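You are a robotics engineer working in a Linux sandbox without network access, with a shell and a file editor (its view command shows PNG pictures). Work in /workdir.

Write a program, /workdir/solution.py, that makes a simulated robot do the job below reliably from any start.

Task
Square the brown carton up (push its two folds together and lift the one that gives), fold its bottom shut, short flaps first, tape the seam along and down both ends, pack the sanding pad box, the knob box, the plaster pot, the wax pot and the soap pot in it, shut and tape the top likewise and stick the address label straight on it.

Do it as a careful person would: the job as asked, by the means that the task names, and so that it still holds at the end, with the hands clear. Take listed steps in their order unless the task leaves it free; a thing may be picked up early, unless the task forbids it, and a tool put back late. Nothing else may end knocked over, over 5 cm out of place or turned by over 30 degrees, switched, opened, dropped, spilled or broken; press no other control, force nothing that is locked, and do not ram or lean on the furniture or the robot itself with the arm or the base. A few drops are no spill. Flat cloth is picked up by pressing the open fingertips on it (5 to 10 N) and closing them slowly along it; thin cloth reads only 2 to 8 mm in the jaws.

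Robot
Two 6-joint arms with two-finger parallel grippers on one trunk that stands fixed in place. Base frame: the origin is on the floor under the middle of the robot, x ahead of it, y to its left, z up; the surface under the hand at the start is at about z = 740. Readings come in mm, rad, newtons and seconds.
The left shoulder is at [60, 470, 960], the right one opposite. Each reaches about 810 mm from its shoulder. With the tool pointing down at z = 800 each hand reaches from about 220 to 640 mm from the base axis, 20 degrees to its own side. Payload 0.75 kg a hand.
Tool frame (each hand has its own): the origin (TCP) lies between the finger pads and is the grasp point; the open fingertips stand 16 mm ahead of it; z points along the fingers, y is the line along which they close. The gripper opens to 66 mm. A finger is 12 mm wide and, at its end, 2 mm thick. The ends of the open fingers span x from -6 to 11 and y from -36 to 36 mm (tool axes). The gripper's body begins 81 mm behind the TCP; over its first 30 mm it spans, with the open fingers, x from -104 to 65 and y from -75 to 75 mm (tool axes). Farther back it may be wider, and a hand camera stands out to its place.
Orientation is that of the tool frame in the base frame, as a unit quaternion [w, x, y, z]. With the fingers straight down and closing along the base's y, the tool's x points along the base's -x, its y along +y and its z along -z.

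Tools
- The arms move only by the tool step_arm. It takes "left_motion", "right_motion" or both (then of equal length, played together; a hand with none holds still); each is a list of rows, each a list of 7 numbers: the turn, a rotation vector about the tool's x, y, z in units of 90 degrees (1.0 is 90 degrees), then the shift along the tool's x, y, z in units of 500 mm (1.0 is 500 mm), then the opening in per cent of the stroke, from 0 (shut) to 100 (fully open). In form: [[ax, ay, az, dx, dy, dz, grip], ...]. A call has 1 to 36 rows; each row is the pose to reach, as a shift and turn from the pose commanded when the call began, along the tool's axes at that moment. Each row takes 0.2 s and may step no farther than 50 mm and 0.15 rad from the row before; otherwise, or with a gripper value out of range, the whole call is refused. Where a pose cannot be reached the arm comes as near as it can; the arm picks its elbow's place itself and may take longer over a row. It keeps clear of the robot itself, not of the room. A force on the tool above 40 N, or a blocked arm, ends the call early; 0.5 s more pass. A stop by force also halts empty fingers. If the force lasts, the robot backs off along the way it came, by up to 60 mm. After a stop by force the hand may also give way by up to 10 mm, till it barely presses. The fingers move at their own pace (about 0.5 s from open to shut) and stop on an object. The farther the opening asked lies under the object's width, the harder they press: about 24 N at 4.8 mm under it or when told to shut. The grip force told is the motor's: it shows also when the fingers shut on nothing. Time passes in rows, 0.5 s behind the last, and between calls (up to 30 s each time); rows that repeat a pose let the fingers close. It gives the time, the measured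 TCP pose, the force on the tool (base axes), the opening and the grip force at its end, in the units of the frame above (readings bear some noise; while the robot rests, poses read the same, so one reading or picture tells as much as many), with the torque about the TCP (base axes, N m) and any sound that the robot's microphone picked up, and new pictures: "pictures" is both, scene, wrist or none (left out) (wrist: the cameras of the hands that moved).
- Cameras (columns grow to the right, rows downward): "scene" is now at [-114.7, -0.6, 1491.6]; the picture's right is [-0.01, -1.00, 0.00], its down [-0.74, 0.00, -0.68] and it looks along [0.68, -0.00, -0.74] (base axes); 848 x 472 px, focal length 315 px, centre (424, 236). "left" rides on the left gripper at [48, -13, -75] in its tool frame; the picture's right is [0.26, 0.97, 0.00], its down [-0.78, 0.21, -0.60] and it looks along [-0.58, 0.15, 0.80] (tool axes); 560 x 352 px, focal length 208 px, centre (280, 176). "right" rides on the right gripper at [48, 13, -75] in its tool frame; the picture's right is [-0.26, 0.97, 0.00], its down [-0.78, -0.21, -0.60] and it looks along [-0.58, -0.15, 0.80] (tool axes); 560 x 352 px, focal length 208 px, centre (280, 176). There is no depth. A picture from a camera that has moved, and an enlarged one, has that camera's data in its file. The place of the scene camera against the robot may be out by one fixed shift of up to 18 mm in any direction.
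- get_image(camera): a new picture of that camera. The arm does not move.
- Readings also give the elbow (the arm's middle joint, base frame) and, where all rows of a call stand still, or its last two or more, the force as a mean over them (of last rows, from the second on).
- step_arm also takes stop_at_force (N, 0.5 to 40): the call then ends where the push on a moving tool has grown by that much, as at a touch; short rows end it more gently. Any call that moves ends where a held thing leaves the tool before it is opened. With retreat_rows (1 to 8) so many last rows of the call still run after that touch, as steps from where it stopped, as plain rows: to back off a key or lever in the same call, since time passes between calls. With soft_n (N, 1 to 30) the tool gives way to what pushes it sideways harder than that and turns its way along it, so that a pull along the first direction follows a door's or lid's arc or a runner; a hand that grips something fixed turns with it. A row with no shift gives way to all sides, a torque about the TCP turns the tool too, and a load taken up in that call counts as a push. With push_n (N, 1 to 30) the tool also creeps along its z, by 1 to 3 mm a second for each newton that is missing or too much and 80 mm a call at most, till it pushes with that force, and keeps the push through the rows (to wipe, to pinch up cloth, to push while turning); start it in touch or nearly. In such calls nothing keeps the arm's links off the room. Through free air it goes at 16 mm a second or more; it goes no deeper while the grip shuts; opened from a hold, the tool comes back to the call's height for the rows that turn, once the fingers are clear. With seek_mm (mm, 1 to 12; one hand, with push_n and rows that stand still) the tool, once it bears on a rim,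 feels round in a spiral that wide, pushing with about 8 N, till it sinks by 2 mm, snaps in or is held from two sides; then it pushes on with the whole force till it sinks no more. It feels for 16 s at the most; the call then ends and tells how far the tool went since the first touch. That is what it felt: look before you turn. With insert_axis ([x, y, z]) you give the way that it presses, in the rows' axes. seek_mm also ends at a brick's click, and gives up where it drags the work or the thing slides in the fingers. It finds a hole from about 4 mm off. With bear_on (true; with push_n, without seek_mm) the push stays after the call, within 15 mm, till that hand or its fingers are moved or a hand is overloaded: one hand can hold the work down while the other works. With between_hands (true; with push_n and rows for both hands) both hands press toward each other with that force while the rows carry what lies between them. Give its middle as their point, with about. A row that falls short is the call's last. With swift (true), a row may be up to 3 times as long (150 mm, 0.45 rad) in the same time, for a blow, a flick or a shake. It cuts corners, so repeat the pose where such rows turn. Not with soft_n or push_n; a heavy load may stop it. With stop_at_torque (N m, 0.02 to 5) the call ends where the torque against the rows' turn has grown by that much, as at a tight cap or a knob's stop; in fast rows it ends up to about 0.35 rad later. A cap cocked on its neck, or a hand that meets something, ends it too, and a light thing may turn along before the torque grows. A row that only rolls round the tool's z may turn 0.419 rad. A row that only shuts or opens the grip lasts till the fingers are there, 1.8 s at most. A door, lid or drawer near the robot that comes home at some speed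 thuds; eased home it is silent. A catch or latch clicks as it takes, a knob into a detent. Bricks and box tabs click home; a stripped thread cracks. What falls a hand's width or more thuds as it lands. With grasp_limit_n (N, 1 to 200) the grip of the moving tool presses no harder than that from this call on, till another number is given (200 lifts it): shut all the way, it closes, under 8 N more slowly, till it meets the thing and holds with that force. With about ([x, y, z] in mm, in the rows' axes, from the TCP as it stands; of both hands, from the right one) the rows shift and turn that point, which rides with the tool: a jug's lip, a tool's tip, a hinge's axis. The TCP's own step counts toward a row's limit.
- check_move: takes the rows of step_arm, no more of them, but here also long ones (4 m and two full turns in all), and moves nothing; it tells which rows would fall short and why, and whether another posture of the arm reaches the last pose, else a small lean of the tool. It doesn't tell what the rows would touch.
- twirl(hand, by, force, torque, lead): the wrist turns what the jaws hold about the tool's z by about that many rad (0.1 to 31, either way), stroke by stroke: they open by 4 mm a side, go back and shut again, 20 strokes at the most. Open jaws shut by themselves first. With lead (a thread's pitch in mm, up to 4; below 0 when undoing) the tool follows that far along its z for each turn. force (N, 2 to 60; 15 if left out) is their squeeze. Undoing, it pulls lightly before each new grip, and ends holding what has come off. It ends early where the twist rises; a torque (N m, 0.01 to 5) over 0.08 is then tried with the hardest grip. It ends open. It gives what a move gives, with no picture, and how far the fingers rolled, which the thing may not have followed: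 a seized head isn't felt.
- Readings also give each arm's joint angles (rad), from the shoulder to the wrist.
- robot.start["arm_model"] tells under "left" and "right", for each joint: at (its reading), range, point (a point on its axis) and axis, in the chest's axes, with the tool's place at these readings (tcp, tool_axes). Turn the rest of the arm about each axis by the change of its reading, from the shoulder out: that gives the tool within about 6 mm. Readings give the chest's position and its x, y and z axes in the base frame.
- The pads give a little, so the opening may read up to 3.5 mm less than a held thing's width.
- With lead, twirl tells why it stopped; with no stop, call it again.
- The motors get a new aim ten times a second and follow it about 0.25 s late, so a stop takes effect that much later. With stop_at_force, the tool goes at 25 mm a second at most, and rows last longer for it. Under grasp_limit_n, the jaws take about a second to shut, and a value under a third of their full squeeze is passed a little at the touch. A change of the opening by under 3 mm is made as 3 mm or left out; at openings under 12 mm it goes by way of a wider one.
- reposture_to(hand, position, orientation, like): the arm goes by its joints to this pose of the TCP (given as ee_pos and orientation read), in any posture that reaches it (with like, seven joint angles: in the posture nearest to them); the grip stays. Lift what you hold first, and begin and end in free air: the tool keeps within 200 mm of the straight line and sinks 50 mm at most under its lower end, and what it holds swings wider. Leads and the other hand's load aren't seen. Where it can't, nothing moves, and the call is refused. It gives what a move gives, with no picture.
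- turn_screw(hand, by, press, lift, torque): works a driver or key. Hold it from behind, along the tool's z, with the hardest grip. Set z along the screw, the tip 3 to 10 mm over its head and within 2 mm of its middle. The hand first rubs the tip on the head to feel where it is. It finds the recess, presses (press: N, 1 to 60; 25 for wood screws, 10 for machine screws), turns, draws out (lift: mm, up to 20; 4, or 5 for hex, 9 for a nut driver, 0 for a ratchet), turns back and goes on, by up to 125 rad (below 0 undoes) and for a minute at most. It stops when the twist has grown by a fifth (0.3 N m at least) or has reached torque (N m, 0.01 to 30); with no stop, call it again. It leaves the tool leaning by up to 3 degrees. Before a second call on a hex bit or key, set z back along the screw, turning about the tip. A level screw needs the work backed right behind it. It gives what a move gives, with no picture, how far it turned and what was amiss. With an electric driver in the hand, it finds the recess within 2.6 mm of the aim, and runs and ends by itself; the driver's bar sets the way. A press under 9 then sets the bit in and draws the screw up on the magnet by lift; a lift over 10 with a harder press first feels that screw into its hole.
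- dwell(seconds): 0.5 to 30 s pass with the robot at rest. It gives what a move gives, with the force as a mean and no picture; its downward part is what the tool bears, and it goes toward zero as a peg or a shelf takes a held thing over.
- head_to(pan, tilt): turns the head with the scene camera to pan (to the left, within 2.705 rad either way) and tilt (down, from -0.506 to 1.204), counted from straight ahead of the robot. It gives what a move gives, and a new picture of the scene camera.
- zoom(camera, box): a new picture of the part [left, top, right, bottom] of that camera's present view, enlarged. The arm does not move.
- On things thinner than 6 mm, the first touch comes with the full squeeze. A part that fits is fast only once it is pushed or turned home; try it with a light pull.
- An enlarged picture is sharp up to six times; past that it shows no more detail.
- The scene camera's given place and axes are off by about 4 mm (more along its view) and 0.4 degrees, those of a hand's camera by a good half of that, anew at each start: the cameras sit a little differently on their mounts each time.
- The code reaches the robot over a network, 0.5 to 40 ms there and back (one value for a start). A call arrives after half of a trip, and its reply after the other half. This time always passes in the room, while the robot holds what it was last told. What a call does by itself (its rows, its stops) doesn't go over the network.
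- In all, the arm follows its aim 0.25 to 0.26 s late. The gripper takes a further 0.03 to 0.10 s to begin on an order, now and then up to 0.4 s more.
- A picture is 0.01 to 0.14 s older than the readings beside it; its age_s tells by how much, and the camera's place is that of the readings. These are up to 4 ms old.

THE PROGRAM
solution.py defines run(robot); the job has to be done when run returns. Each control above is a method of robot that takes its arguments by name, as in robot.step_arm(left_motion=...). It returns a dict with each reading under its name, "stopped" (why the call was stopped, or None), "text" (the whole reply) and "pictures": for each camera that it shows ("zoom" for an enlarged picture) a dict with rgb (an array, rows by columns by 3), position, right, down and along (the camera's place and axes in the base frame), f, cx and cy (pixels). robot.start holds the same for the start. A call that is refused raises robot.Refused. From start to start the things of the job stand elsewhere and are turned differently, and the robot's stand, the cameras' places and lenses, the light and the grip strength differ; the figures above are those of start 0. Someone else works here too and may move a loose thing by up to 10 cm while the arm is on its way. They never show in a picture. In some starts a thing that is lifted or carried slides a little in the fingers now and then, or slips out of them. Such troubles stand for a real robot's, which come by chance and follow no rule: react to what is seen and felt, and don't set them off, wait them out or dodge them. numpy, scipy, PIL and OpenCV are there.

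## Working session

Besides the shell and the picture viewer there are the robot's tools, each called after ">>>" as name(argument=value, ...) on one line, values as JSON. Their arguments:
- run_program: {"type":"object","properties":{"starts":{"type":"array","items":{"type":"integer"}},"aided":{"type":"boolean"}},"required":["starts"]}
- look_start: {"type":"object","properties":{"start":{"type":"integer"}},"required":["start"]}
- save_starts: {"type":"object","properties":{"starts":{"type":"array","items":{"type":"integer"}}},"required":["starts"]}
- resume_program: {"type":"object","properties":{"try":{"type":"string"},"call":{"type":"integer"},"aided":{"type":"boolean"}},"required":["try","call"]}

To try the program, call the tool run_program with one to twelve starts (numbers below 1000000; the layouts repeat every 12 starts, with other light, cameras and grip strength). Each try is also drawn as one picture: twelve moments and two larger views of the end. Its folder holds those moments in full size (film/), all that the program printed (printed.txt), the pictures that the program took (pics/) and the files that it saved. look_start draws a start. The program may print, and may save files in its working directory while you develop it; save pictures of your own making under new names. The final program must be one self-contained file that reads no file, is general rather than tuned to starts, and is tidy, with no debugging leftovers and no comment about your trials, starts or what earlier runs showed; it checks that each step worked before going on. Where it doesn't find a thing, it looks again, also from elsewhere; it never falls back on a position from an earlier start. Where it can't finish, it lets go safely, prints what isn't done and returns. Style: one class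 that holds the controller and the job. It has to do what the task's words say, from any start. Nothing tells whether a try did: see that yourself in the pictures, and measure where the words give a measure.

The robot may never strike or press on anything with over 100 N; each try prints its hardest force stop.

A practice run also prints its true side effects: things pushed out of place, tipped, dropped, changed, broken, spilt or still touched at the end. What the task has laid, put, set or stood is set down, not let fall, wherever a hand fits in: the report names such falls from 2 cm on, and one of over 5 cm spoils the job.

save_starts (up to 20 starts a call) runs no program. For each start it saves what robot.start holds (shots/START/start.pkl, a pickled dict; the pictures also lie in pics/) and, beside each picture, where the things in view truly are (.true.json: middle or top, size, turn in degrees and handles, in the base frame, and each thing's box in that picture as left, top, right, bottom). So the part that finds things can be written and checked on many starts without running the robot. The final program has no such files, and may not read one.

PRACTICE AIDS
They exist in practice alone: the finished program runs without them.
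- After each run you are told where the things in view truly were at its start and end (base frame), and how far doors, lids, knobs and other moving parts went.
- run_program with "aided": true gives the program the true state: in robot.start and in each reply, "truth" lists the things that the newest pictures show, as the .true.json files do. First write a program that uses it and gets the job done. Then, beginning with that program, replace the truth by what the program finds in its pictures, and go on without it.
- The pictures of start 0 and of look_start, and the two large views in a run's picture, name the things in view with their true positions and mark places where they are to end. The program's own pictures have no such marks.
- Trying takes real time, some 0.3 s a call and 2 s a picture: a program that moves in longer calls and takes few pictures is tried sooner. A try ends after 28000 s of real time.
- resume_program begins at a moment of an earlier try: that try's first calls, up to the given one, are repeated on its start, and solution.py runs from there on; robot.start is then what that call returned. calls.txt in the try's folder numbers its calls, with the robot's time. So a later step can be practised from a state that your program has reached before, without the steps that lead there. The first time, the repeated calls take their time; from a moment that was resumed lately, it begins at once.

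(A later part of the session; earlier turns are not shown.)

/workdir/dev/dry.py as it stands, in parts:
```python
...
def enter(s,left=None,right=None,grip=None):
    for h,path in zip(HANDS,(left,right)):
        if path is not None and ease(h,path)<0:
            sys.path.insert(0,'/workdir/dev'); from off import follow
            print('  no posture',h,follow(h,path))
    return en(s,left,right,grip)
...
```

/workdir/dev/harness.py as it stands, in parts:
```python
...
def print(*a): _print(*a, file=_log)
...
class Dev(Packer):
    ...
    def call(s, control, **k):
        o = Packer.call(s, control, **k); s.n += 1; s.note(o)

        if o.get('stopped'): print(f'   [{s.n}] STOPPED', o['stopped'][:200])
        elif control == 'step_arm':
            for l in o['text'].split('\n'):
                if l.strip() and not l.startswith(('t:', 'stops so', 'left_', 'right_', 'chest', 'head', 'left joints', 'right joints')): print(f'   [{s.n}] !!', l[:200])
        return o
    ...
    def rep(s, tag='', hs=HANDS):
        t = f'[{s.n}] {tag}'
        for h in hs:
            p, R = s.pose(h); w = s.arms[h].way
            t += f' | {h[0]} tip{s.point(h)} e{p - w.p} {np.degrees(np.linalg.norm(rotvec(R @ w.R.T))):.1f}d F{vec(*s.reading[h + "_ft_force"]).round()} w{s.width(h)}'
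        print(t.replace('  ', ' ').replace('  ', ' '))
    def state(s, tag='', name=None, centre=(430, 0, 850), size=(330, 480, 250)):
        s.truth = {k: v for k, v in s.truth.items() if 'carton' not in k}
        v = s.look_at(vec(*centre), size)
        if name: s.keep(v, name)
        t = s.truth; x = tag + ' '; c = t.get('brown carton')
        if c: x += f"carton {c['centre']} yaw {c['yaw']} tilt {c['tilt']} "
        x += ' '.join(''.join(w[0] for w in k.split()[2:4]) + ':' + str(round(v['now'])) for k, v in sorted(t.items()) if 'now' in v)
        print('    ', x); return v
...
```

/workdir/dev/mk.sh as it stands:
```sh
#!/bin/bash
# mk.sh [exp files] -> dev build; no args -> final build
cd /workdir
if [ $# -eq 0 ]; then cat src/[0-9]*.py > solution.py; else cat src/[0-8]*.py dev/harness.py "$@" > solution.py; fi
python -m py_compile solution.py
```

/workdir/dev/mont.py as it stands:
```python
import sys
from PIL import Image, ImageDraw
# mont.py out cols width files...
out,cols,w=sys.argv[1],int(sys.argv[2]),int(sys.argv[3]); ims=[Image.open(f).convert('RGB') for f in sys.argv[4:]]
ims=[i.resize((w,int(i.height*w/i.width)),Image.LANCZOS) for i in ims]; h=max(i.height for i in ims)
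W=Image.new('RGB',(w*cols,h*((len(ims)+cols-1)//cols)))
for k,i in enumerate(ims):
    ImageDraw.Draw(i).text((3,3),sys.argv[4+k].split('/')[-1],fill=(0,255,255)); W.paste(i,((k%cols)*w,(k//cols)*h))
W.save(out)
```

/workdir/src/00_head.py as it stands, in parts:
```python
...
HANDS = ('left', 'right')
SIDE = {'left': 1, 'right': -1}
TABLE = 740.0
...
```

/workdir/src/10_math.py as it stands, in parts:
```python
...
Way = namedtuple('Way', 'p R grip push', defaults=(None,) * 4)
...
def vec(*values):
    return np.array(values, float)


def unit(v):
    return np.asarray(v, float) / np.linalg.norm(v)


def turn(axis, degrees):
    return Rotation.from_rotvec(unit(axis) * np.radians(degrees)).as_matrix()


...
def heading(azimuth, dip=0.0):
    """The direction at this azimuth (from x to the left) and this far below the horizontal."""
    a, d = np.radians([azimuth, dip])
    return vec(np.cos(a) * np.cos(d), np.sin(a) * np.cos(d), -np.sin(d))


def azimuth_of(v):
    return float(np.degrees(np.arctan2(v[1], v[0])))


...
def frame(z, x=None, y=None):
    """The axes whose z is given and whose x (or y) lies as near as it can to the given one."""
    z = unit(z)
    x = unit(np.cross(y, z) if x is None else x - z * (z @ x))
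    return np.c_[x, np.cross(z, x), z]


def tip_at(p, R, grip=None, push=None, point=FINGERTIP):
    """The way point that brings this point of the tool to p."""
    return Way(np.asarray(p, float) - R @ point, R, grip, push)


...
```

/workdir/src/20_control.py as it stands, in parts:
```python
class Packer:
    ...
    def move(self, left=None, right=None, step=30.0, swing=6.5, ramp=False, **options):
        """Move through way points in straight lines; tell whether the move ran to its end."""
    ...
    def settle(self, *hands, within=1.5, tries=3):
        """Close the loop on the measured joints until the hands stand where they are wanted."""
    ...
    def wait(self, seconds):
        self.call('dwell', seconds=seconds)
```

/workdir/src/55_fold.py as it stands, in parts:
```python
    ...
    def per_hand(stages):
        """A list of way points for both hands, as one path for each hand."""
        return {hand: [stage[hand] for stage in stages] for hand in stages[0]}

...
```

>>> resume_program(try="044_start6", call=172, aided=true)

```text
start 6: the program ran to its end; ended at 328 s after 22 calls; force stops 3, the hardest at 40 N; side effects: none; picture: runs/046_start6/film.png
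truly, at the start (base frame, mm): brown carton middle [435.0, 80.0, 742.0], turned -90.0 degrees; sanding pad box middle [567.0, 392.0, 766.0], turned 114.0 degrees; brown carton inside top [390.0, 80.0, 828.0], turned -90.0 degrees; knob box middle [665.0, 388.0, 769.0], turned 114.0 degrees; plaster pot middle [502.0, 317.0, 780.0], turned 114.0 degrees; wax pot middle [630.0, 466.0, 769.0], turned 114.0 degrees; soap pot middle [467.0, 396.0, 783.0], turned 114.0 degrees; address label middle [439.0, -445.0, 815.0], turned -90.0 degrees; brown carton back bottom flap middle [341.0, -90.0, 752.0], turned to 0.0 degrees (shut 90.0, open 0.0); brown carton back wall middle [435.0, -90.0, 752.0], turned to 178.0 degrees (shut 90.0, open 0.0); brown carton front bottom flap middle [341.0, 80.0, 742.0], turned to 0.0 degrees (shut 90.0, open 0.0); brown carton left bottom flap middle [345.0, 115.0, 749.0], turned to 0.0 degrees (shut 90.0, open 0.0); brown carton back top flap middle [529.0, -90.0, 752.0], turned to 0.0 degrees (shut 90.0, open 0.0); brown carton left wall middle [435.0, 115.0, 749.0], turned to 2.0 degrees (shut 90.0, open 0.0); brown carton front top flap middle [529.0, 80.0, 742.0], turned to 0.0 degrees (shut 90.0, open 0.0); brown carton left top flap middle [525.0, 115.0, 749.0], turned to 0.0 degrees (shut 90.0, open 0.0)
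truly, at the end (base frame, mm): brown carton middle [273.0, -60.0, 876.0], turned -40.0 degrees; sanding pad box middle [567.0, 392.0, 766.0], turned 114.0 degrees; brown carton inside top [329.0, 6.0, 921.0], turned -40.0 degrees; knob box middle [665.0, 388.0, 769.0], turned 114.0 degrees; plaster pot middle [502.0, 317.0, 780.0], turned 114.0 degrees; wax pot middle [630.0, 466.0, 769.0], turned 114.0 degrees; soap pot middle [467.0, 396.0, 783.0], turned 114.0 degrees; address label middle [439.0, -445.0, 815.0], turned -90.0 degrees; label feeder middle [465.0, -445.0, 777.0], turned -90.0 degrees; red tape gun middle [462.0, -301.0, 769.0], turned 1.0 degrees
truly, parts that move: brown carton back bottom flap turns from 90 (shut) to 0 (open) degrees: 0 at the start, 0 to 90.2 on the way, 90 at the end; brown carton back wall turns from 90 (shut) to 0 (open) degrees: 178 at the start, 92.3 to 178 on the way, 92.3 at the end; brown carton front bottom flap turns from 90 (shut) to 0 (open) degrees: 0 at the start, 0 to 90 on the way, 90 at the end; brown carton left bottom flap turns from 90 (shut) to 0 (open) degrees: 0 at the start, 0 to 89.9 on the way, 89.7 at the end; brown carton back top flap turns from 90 (shut) to 0 (open) degrees: 0 at the start, 0 to 0 on the way, 0 at the end; brown carton left wall turns from 90 (shut) to 0 (open) degrees: 2 at the start, 2 to 87.7 on the way, 87.7 at the end; brown carton front top flap turns from 90 (shut) to 0 (open) degrees: 0 at the start, 0 to 10.1 on the way, 3.7 at the end; brown carton left top flap turns from 90 (shut) to 0 (open) degrees: 0 at the start, 0 to 0 on the way, -0 at the end
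```

```bash
cd /workdir; r=$(ls -d runs/*|tail -1); cat $r/log.txt | cut -c1-250; rm -f tmp/m.png; python dev/mont.py tmp/m.png 3 600 $r/v[1-6].png
```

```text
[177] clamped | l tip[416.7 41. 836.6] e[-2.4 -0.4 -3.4] 1.2d F[11. 5. -3.] w0.0 | r tip[ 314.2 -109.3 838.6] e[-0.4 -0.4 -1.3] 1.0d F[-7. -8. 4.] w0.0
     clamped carton [337.0, -121.0, 876.0] yaw -34.0 tilt 90 bb:90 bw:92 fb:90 ft:1 lb:90 lt:0 lw:88 rb:90
[179] lifted | l tip[436.5 25.9 895.2] e[-3.1 -1.3 -4.8] 1.0d F[ 3. 8. -4.] w0.0 | r tip[ 332. -122.7 897. ] e[-3.1 0.4 -3. ] 1.1d F[-6. -8. -5.] w0.0
     lifted carton [336.0, -121.0, 876.0] yaw -34.0 tilt 90 bb:90 bw:92 fb:90 ft:1 lb:90 lw:88 rb:90 rw:88
[181] lifted | l tip[435.1 25.3 933.7] e[-4.4 -1.9 -6.3] 0.9d F[ 3. 8. -5.] w0.0 | r tip[ 331.9 -123.5 936.7] e[-3.2 -0.4 -3.3] 0.9d F[-5. -7. -4.] w0.0
     lifted carton [334.0, -122.0, 890.0] yaw -35.0 tilt 91 bb:90 bw:92 fb:90 ft:1 lb:90 lw:88 rb:90 rw:88
[183] over | l tip[372. 108.5 940.7] e[-21.7 -20.2 0.6] 3.0d F[ 6. -4. -1.] w0.0 | r tip[284.2 -15. 940.7] e[ 7.1 -3.3 0.8] 1.4d F[-2. -4. 1.] w0.0
     over carton [289.0, -46.0, 876.0] yaw -40.0 tilt 90 bb:90 bw:92 fb:90 ft:1 lb:90 lw:88 rb:90 rw:88
[185] half | l tip[448.9 32.4 932.9] e[-19.9 -32.8 39.7] 5.4d F[-4. 5. 20.] w0.0 | r tip[363.4 -62.3 934.9] e[11.2 11.3 41.4] 5.9d F[-5. -1. 21.] w0.0
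     half carton [283.0, -53.0, 876.0] yaw -40.0 tilt 90 bb:90 bw:92 fb:90 ft:7 lb:90 rb:90 rt:0 rw:88
   [187] STOPPED stopped in row 11 (right hand): the force on the tool passed its limit at 40 N (the readings are from after the stop); the commanded pose is now the measured one
[187] down | l tip[468.7 7. 849.2] e[0. 0. 0.] 0.0d F[10. -5. -3.] w0.0 | r tip[409.9 -84.6 935.4] e[0. 0. 0.] 0.0d F[3. 0. 1.] w0.0
     down carton [273.0, -60.0, 876.0] yaw -41.0 tilt 90 bb:90 bw:92 fb:90 ft:8 lb:90 rb:90 rt:0 rw:88
   [189] STOPPED stopped in row 14 (right hand): the force on the tool passed its limit at 40 N (the readings are from after the stop); the commanded pose is now the measured one
   [190] STOPPED stopped in row 15 (right hand): the force on the tool passed its limit at 40 N (the readings are from after the stop); the commanded pose is now the measured one
     over carton [273.0, -60.0, 876.0] yaw -40.0 tilt 90 
saved over at call 193 t 328.3 wall 81
{'name': 'brown carton', 'centre': [273.0, -60.0, 876.0], 'size': [240.0, 101.0, 4.0], 'yaw': -40.0, 'tilt': 90, 'foot_top_z': [826.0, 927.0]}
[330.3   4.2 740. ] -40.0
       only [273.0, -60.0, 876.0] -40.0
```

View /workdir/tmp/m.png

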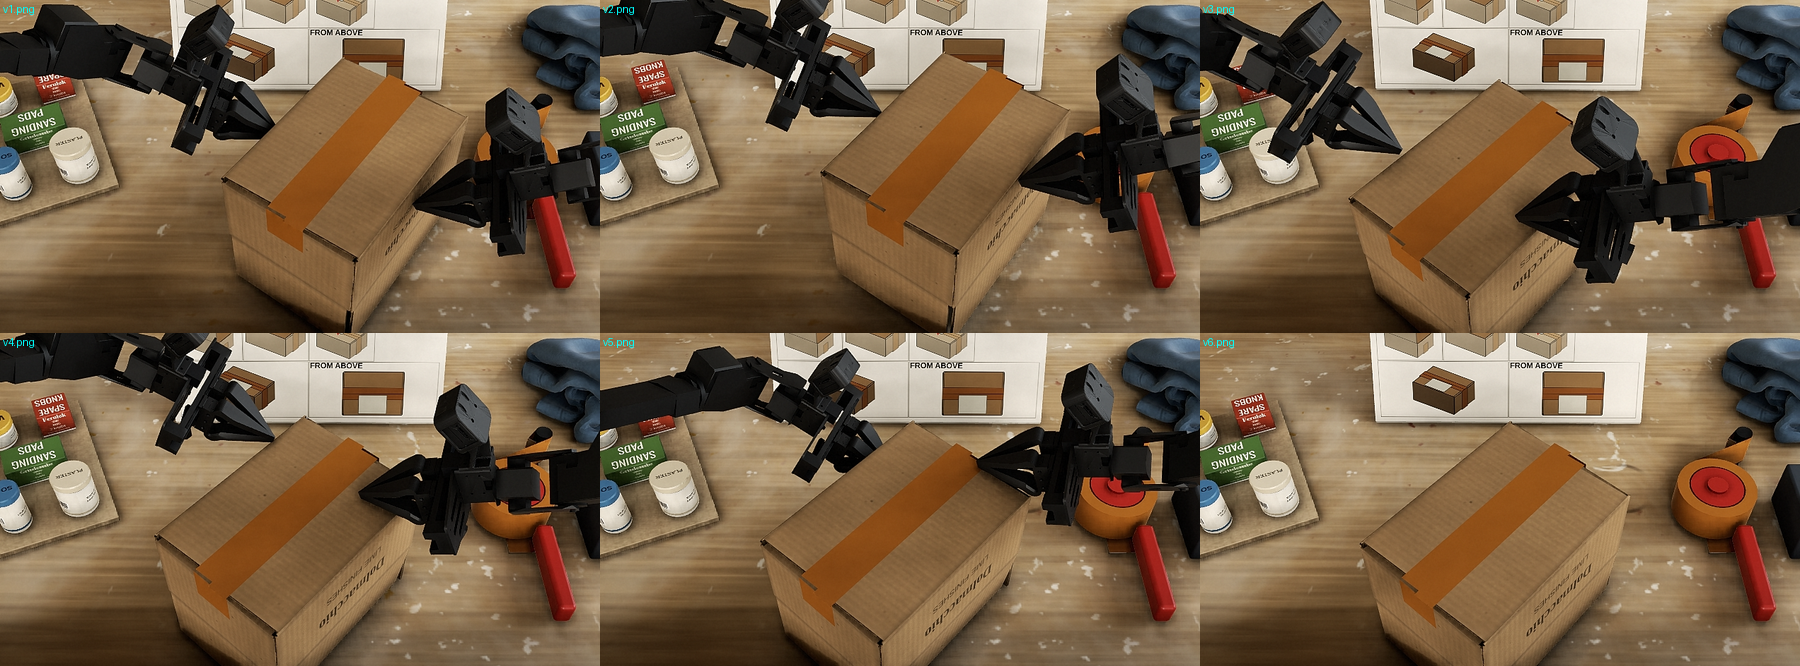

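```bash
cd /workdir; cat > dev/e1.py <<'E'
def run(robot):
    b=Dev(robot,'044_start6/back'); OBST['carton']=((391,-51),-35,(247,177,186),0)
    pose=Way(vec(391.5,-50.8,TABLE),turn(Z,-34.8))
    def holds(height, force, out=0.0, grip=0., az=25, dip=28, along=0):
        w, pivot = pose.R[:, 1], pose.p + pose.R @ vec(along, 0, height)
        return {hand: tip_at(pivot + SIDE[hand] * (91.5 + out) * w, frame(heading(azimuth_of(-SIDE[hand] * w) + az, dip), x=-Z), grip, -SIDE[hand] * force * w) for hand in HANDS}
    def st(tag):
        if DRY: return
        b.call('get_image',camera='right'); c=b.truth['brown carton']; print('   ',tag,b.reading['t'],c['centre'],c['yaw'],c['tilt'])
    b.enter(**b.per_hand([holds(260,0,25)]),grip=0.); b.move(**holds(140,0,18)); b.settle(*HANDS,within=2)
    for force in (7,13):
        b.move(**b.per_hand([holds(140,f) for f in (0,3,force)]),step=4); b.rep(force); st('clamped')
        b.move(**holds(165,force),step=13); b.rep('up'); st('up')
        for i in range(2): b.wait(1); st('wait')
        b.move(**holds(150,force),step=13); b.move(**holds(150,0,12),step=8); b.move(**holds(140,0,12))
    b.move(**holds(140,0,35,100.,0,35)); b.settle(*HANDS,within=2)
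    for force in (7,13):
        k=dict(grip=100.,az=0,dip=35)
        b.move(**b.per_hand([holds(140,f,**k) for f in (0,3,force)]),step=4); b.rep(force); st('clamped')
        b.move(**holds(165,force,**k),step=13); b.rep('up'); st('up')
        for i in range(2): b.wait(1); st('wait')
        b.move(**holds(150,force,**k),step=13); b.move(**holds(150,0,12,**k),step=8); b.move(**holds(140,0,12,**k))
E
dev/mk.sh dev/e1.py; python dev/dry.py 2>&1 | grep -v ' az '| tail -40
```

```text
dry ok t 39 calls 23 {'left': [31, 55, 49, 55, 85, -104], 'right': [48, 5, 140, 163, 21, -168]}
```

```bash
cd /workdir; sed -i 's/100.,0,35/100.,8,35/; s/az=0,dip=35/az=8,dip=35/' dev/e1.py; dev/mk.sh dev/e1.py; python dev/dry.py 2>&1 | tail -4
```

```text
dry ok t 38 calls 23 {'left': [31, 49, 62, 58, 75, -105], 'right': [43, 6, 139, 136, 25, -151]}
```

>>> resume_program(try="044_start6", call=172, aided=true)

```text
start 6: the program ran to its end; ended at 333 s after 49 calls; force stops 0; side effects: none; picture: runs/047_start6/film.png
truly, at the start (base frame, mm): brown carton middle [435.0, 80.0, 742.0], turned -90.0 degrees; sanding pad box middle [567.0, 392.0, 766.0], turned 114.0 degrees; brown carton inside top [390.0, 80.0, 828.0], turned -90.0 degrees; knob box middle [665.0, 388.0, 769.0], turned 114.0 degrees; plaster pot middle [502.0, 317.0, 780.0], turned 114.0 degrees; wax pot middle [630.0, 466.0, 769.0], turned 114.0 degrees; soap pot middle [467.0, 396.0, 783.0], turned 114.0 degrees; address label middle [439.0, -445.0, 815.0], turned -90.0 degrees; brown carton back bottom flap middle [341.0, -90.0, 752.0], turned to 0.0 degrees (shut 90.0, open 0.0); brown carton back wall middle [435.0, -90.0, 752.0], turned to 178.0 degrees (shut 90.0,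 open 0.0); brown carton front bottom flap middle [341.0, 80.0, 742.0], turned to 0.0 degrees (shut 90.0, open 0.0); brown carton left bottom flap middle [345.0, 115.0, 749.0], turned to 0.0 degrees (shut 90.0, open 0.0); brown carton back top flap middle [529.0, -90.0, 752.0], turned to 0.0 degrees (shut 90.0, open 0.0); brown carton left wall middle [435.0, 115.0, 749.0], turned to 2.0 degrees (shut 90.0, open 0.0); brown carton front top flap middle [529.0, 80.0, 742.0], turned to 0.0 degrees (shut 90.0, open 0.0); brown carton left top flap middle [525.0, 115.0, 749.0], turned to 0.0 degrees (shut 90.0, open 0.0)
truly, at the end (base frame, mm): brown carton middle [348.0, -130.0, 876.0], turned -27.0 degrees; sanding pad box middle [567.0, 392.0, 766.0], turned 114.0 degrees; brown carton inside top [387.0, -53.0, 921.0], turned -27.0 degrees; knob box middle [665.0, 388.0, 769.0], turned 114.0 degrees; plaster pot middle [502.0, 317.0, 780.0], turned 114.0 degrees; wax pot middle [630.0, 466.0, 769.0], turned 114.0 degrees; soap pot middle [467.0, 396.0, 783.0], turned 114.0 degrees; address label middle [439.0, -445.0, 815.0], turned -90.0 degrees; brown carton back wall middle [433.0, 21.0, 876.0], turned to 92.3 degrees (shut 90.0, open 0.0); brown carton front bottom flap middle [367.0, -92.0, 927.0], turned to 89.8 degrees (shut 90.0, open 0.0); brown carton back bottom flap middle [413.0, -17.0, 927.0], turned to 89.9 degrees (shut 90.0, open 0.0); brown carton front top flap middle [348.0, -130.0, 783.0], turned to 0.5 degrees (shut 90.0, open 0.0); brown carton left bottom flap middle [319.0, -20.0, 923.0], turned to 89.7 degrees (shut 90.0, open 0.0); brown carton right bottom flap middle [461.0, -89.0, 923.0], turned to 89.7 degrees (shut 90.0, open 0.0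); brown carton left wall middle [282.0, 1.0, 876.0], turned to 87.7 degrees (shut 90.0, open 0.0); brown carton right wall middle [499.0, -110.0, 876.0], turned to 87.7 degrees (shut 90.0, open 0.0)
truly, parts that move: brown carton back bottom flap turns from 90 (shut) to 0 (open) degrees: 0 at the start, 0 to 90.2 on the way, 89.9 at the end; brown carton back wall turns from 90 (shut) to 0 (open) degrees: 178 at the start, 92.3 to 178 on the way, 92.3 at the end; brown carton front bottom flap turns from 90 (shut) to 0 (open) degrees: 0 at the start, 0 to 89.9 on the way, 89.8 at the end; brown carton left bottom flap turns from 90 (shut) to 0 (open) degrees: 0 at the start, 0 to 89.9 on the way, 89.7 at the end; brown carton back top flap turns from 90 (shut) to 0 (open) degrees: 0 at the start, 0 to 0 on the way, 0 at the end; brown carton left wall turns from 90 (shut) to 0 (open) degrees: 2 at the start, 2 to 87.7 on the way, 87.7 at the end; brown carton front top flap turns from 90 (shut) to 0 (open) degrees: 0 at the start, 0 to 1.1 on the way, 0.5 at the end; brown carton left top flap turns from 90 (shut) to 0 (open) degrees: 0 at the start, 0 to 0 on the way, 0 at the end
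```

```bash
cd /workdir; r=$(ls -d runs/*|tail -1); cat $r/log.txt | cut -c1-200
```

```text
[176] 7 | l tip[441.9 23.8 875.9] e[-1.8 -0.5 -4.2] 0.8d F[11. 3. -4.] w0.0 | r tip[ 338.8 -125.8 876.8] e[-0.5 0.1 -3.2] 1.0d F[-7. -9. 2.] w0.0
    clamped 297.7 [337.0, -120.0, 876.0] -35.0 90
[178] up | l tip[440.4 24.1 899.4] e[-3.4 -0.2 -5.6] 0.7d F[ 5. 8. -3.] w0.0 | r tip[ 337. -125.1 901. ] e[-2.2 0.8 -4. ] 0.9d F[-5. -9. -4.] w0.0
    up 298.6 [337.0, -120.0, 876.0] -35.0 90
    wait 300.2 [337.0, -120.0, 876.0] -35.0 90
    wait 301.7 [337.0, -120.0, 876.0] -35.0 90
[187] 13 | l tip[443.6 23.4 879.3] e[-0.3 -0.9 -0.7] 0.6d F[13. 12. -1.] w0.0 | r tip[ 339. -125.4 877.4] e[-0.4 0.5 -2.7] 1.3d F[ -9. -14. 3.] w0.0
    clamped 306.0 [337.0, -119.0, 876.0] -35.0 90
   [189] STOPPED stopped in row 1 (left hand): the arm was blocked (hand on something outside); the commanded pose is now the measured one
[189] up | l tip[444.5 23.1 879.2] e[0. 0. 0.] 0.0d F[ 1. 0. -0.] w0.0 | r tip[ 339.2 -125.3 877.6] e[0. 0. 0.] 0.0d F[-0. -1. 2.] w0.0
    up 306.6 [337.0, -119.0, 876.0] -35.0 90
    wait 308.1 [337.0, -119.0, 876.0] -35.0 90
    wait 309.7 [337.0, -119.0, 876.0] -35.0 90
[200] 7 | l tip[443.2 23.6 876.9] e[-0.5 -0.7 -3.1] 0.1d F[ 8. 8. -2.] w65.9 | r tip[ 338.7 -128.2 876.2] e[-0.5 -2.2 -3.6] 1.0d F[ -6. -11. 2.] w65.9
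    clamped 317.6 [349.0, -128.0, 876.0] -26.0 90
[202] up | l tip[439.8 23.1 899.7] e[-3.8 -1.2 -5.4] 0.6d F[ 4. 9. -3.] w65.9 | r tip[ 337.8 -129.9 899.1] e[-1.3 -3.8 -5.7] 1.3d F[-5. -8. -4.] w65.9
    up 318.6 [348.0, -130.0, 876.0] -27.0 90
    wait 320.1 [348.0, -130.0, 876.0] -27.0 90
    wait 321.6 [348.0, -129.0, 876.0] -27.0 90
[211] 13 | l tip[442.3 22.1 881.2] e[-1.4 -2.2 1.2] 0.3d F[14. 15. -0.] w65.9 | r tip[ 340.2 -130.7 874.7] e[ 0.9 -4.5 -5.1] 1.3d F[-10. -17. 0.] w65.9
    clamped 325.9 [348.0, -130.0, 876.0] -27.0 90
   [213] STOPPED stopped in row 1 (left hand): the arm was blocked (hand on something outside); the commanded pose is now the measured one
[213] up | l tip[441.8 21.5 881.4] e[0. 0. 0.] 0.0d F[ 2. -1. 0.] w65.9 | r tip[ 339.5 -131.5 873.7] e[0. 0. 0.] 0.0d F[ 0. -1. 1.] w65.9
    up 326.6 [348.0, -130.0, 876.0] -27.0 90
    wait 328.1 [348.0, -130.0, 876.0] -27.0 90
    wait 329.6 [348.0, -130.0, 876.0] -27.0 90
```

```bash
cd /workdir; cat > dev/e1.py <<'E'
def run(robot):
    b=Dev(robot,'044_start6/back'); OBST['carton']=((391,-51),-35,(247,177,186),0)
    P=[Way(vec(391.5,-50.8,TABLE),turn(Z,-34.8))]
    def holds(height, force, out=0.0, grip=0., az=25, dip=28, along=0, x=-1):
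        pose=P[0]; w, pivot = pose.R[:, 1], pose.p + pose.R @ vec(along, 0, height)
        return {hand: tip_at(pivot + SIDE[hand] * (91.5 + out) * w, frame(heading(azimuth_of(-SIDE[hand] * w) + az, dip), x=x*Z), grip, -SIDE[hand] * force * w) for hand in HANDS}
    def st(tag,cam='right'):
        if DRY: return
        b.call('get_image',camera=cam); c=b.truth['brown carton']; print('   ',tag,b.reading['t'],c['centre'],c['yaw'],c['tilt'])
        if tag=='end':
            R=turn(Z,c['yaw']); P[0]=Way(vec(c['centre'][0]+1.5,c['centre'][1]-2.3,TABLE)+86.75*R[:,1],R)
    b.enter(**b.per_hand([holds(260,0,25)]),grip=0.); b.move(**holds(125,0,18))
    for name,force,k in (('A',7,dict(az=33,dip=30)),('B',7,dict(az=20,dip=8)),('C',10,dict(az=33,dip=30)),('D',4,dict(az=33,dip=30))):
        b.move(**holds(125,0,14,**k)); b.settle(*HANDS,within=2)
        b.move(**b.per_hand([holds(125,f,**k) for f in (0,3,force)]),step=4); b.rep(name)
        b.move(**holds(160,force,**k),step=35); st('up'); b.rep('up')
        b.wait(1); st('wait')
        b.move(**holds(135,force,**k),step=13); b.move(**holds(135,0,14,**k),step=8); st('end')
    def vee(height,force,out=0):
        pose=P[0]; d=pose.R@unit((-100.2,65.2,0)); m=pose.p+height*Z
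        return {hand: tip_at(m+SIDE[hand]*(119.5+out)*d, frame(heading(azimuth_of(-SIDE[hand]*pose.R@vec(-1,1,0)),25),x=-Z),100.,-SIDE[hand]*force*d) for hand in HANDS}
    b.move(**holds(260,0,25)); b.enter(**b.per_hand([vee(260,0,50)]),grip=100.); b.move(**vee(140,0,42)); b.move(**vee(140,0,12)); b.settle(*HANDS,within=2)
    b.move(**b.per_hand([vee(140,f) for f in (0,3,6)]),step=4); b.rep('V'); b.state('V','v0')
    b.move(**vee(175,6),step=12); st('up'); b.rep('up')
    for i in range(2): b.wait(1.5); st('wait')
    b.state('V','v1')
    b.move(**vee(140,6),step=12)
E
dev/mk.sh dev/e1.py; python dev/dry.py 2>&1 | tail -8
```

```text
  dry[8] run:958 {'right limit6': -0.01}
  dry[9] run:959 {'right limit6': -0.01}
  dry[11] run:962 {'right limit6': 0.03}
  dry[12] run:962 {'right limit6': 0.01}
dry ok t 45 calls 29 {'left': [42, 21, 124, 121, 42, -147], 'right': [19, 32, 102, 75, 69, -130]}
```

```bash
cd /workdir; cat dev/e1.py; wc -l src/*.py
```

```text
def run(robot):
    b=Dev(robot,'044_start6/back'); OBST['carton']=((391,-51),-35,(247,177,186),0)
    P=[Way(vec(391.5,-50.8,TABLE),turn(Z,-34.8))]
    def holds(height, force, out=0.0, grip=0., az=25, dip=28, along=0, x=-1):
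        pose=P[0]; w, pivot = pose.R[:, 1], pose.p + pose.R @ vec(along, 0, height)
        return {hand: tip_at(pivot + SIDE[hand] * (91.5 + out) * w, frame(heading(azimuth_of(-SIDE[hand] * w) + az, dip), x=x*Z), grip, -SIDE[hand] * force * w) for hand in HANDS}
    def st(tag,cam='right'):
        if DRY: return
        b.call('get_image',camera=cam); c=b.truth['brown carton']; print('   ',tag,b.reading['t'],c['centre'],c['yaw'],c['tilt'])
        if tag=='end':
            R=turn(Z,c['yaw']); P[0]=Way(vec(c['centre'][0]+1.5,c['centre'][1]-2.3,TABLE)+86.75*R[:,1],R)
    b.enter(**b.per_hand([holds(260,0,25)]),grip=0.); b.move(**holds(125,0,18))
    for name,force,k in (('A',7,dict(az=33,dip=30)),('B',7,dict(az=20,dip=8)),('C',10,dict(az=33,dip=30)),('D',4,dict(az=33,dip=30))):
        b.move(**holds(125,0,14,**k)); b.settle(*HANDS,within=2)
        b.move(**b.per_hand([holds(125,f,**k) for f in (0,3,force)]),step=4); b.rep(name)
        b.move(**holds(160,force,**k),step=35); st('up'); b.rep('up')
        b.wait(1); st('wait')
        b.move(**holds(135,force,**k),step=13); b.move(**holds(135,0,14,**k),step=8); st('end')
    def vee(height,force,out=0):
        pose=P[0]; d=pose.R@unit((-100.2,65.2,0)); m=pose.p+height*Z
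        return {hand: tip_at(m+SIDE[hand]*(119.5+out)*d, frame(heading(azimuth_of(-SIDE[hand]*pose.R@vec(-1,1,0)),25),x=-Z),100.,-SIDE[hand]*force*d) for hand in HANDS}
    b.move(**holds(260,0,25)); b.enter(**b.per_hand([vee(260,0,50)]),grip=100.); b.move(**vee(140,0,42)); b.move(**vee(140,0,12)); b.settle(*HANDS,within=2)
    b.move(**b.per_hand([vee(140,f) for f in (0,3,6)]),step=4); b.rep('V'); b.state('V','v0')
    b.move(**vee(175,6),step=12); st('up'); b.rep('up')
    for i in range(2): b.wait(1.5); st('wait')
    b.state('V','v1')
    b.move(**vee(140,6),step=12)
   50 src/00_head.py
  129 src/10_math.py
  156 src/20_control.py
  142 src/30_sight.py
   48 src/40_find.py
   52 src/50_square.py
   97 src/55_fold.py
   86 src/60_tape.py
  108 src/70_pack.py
    3 src/90_run.py
  871 total
```

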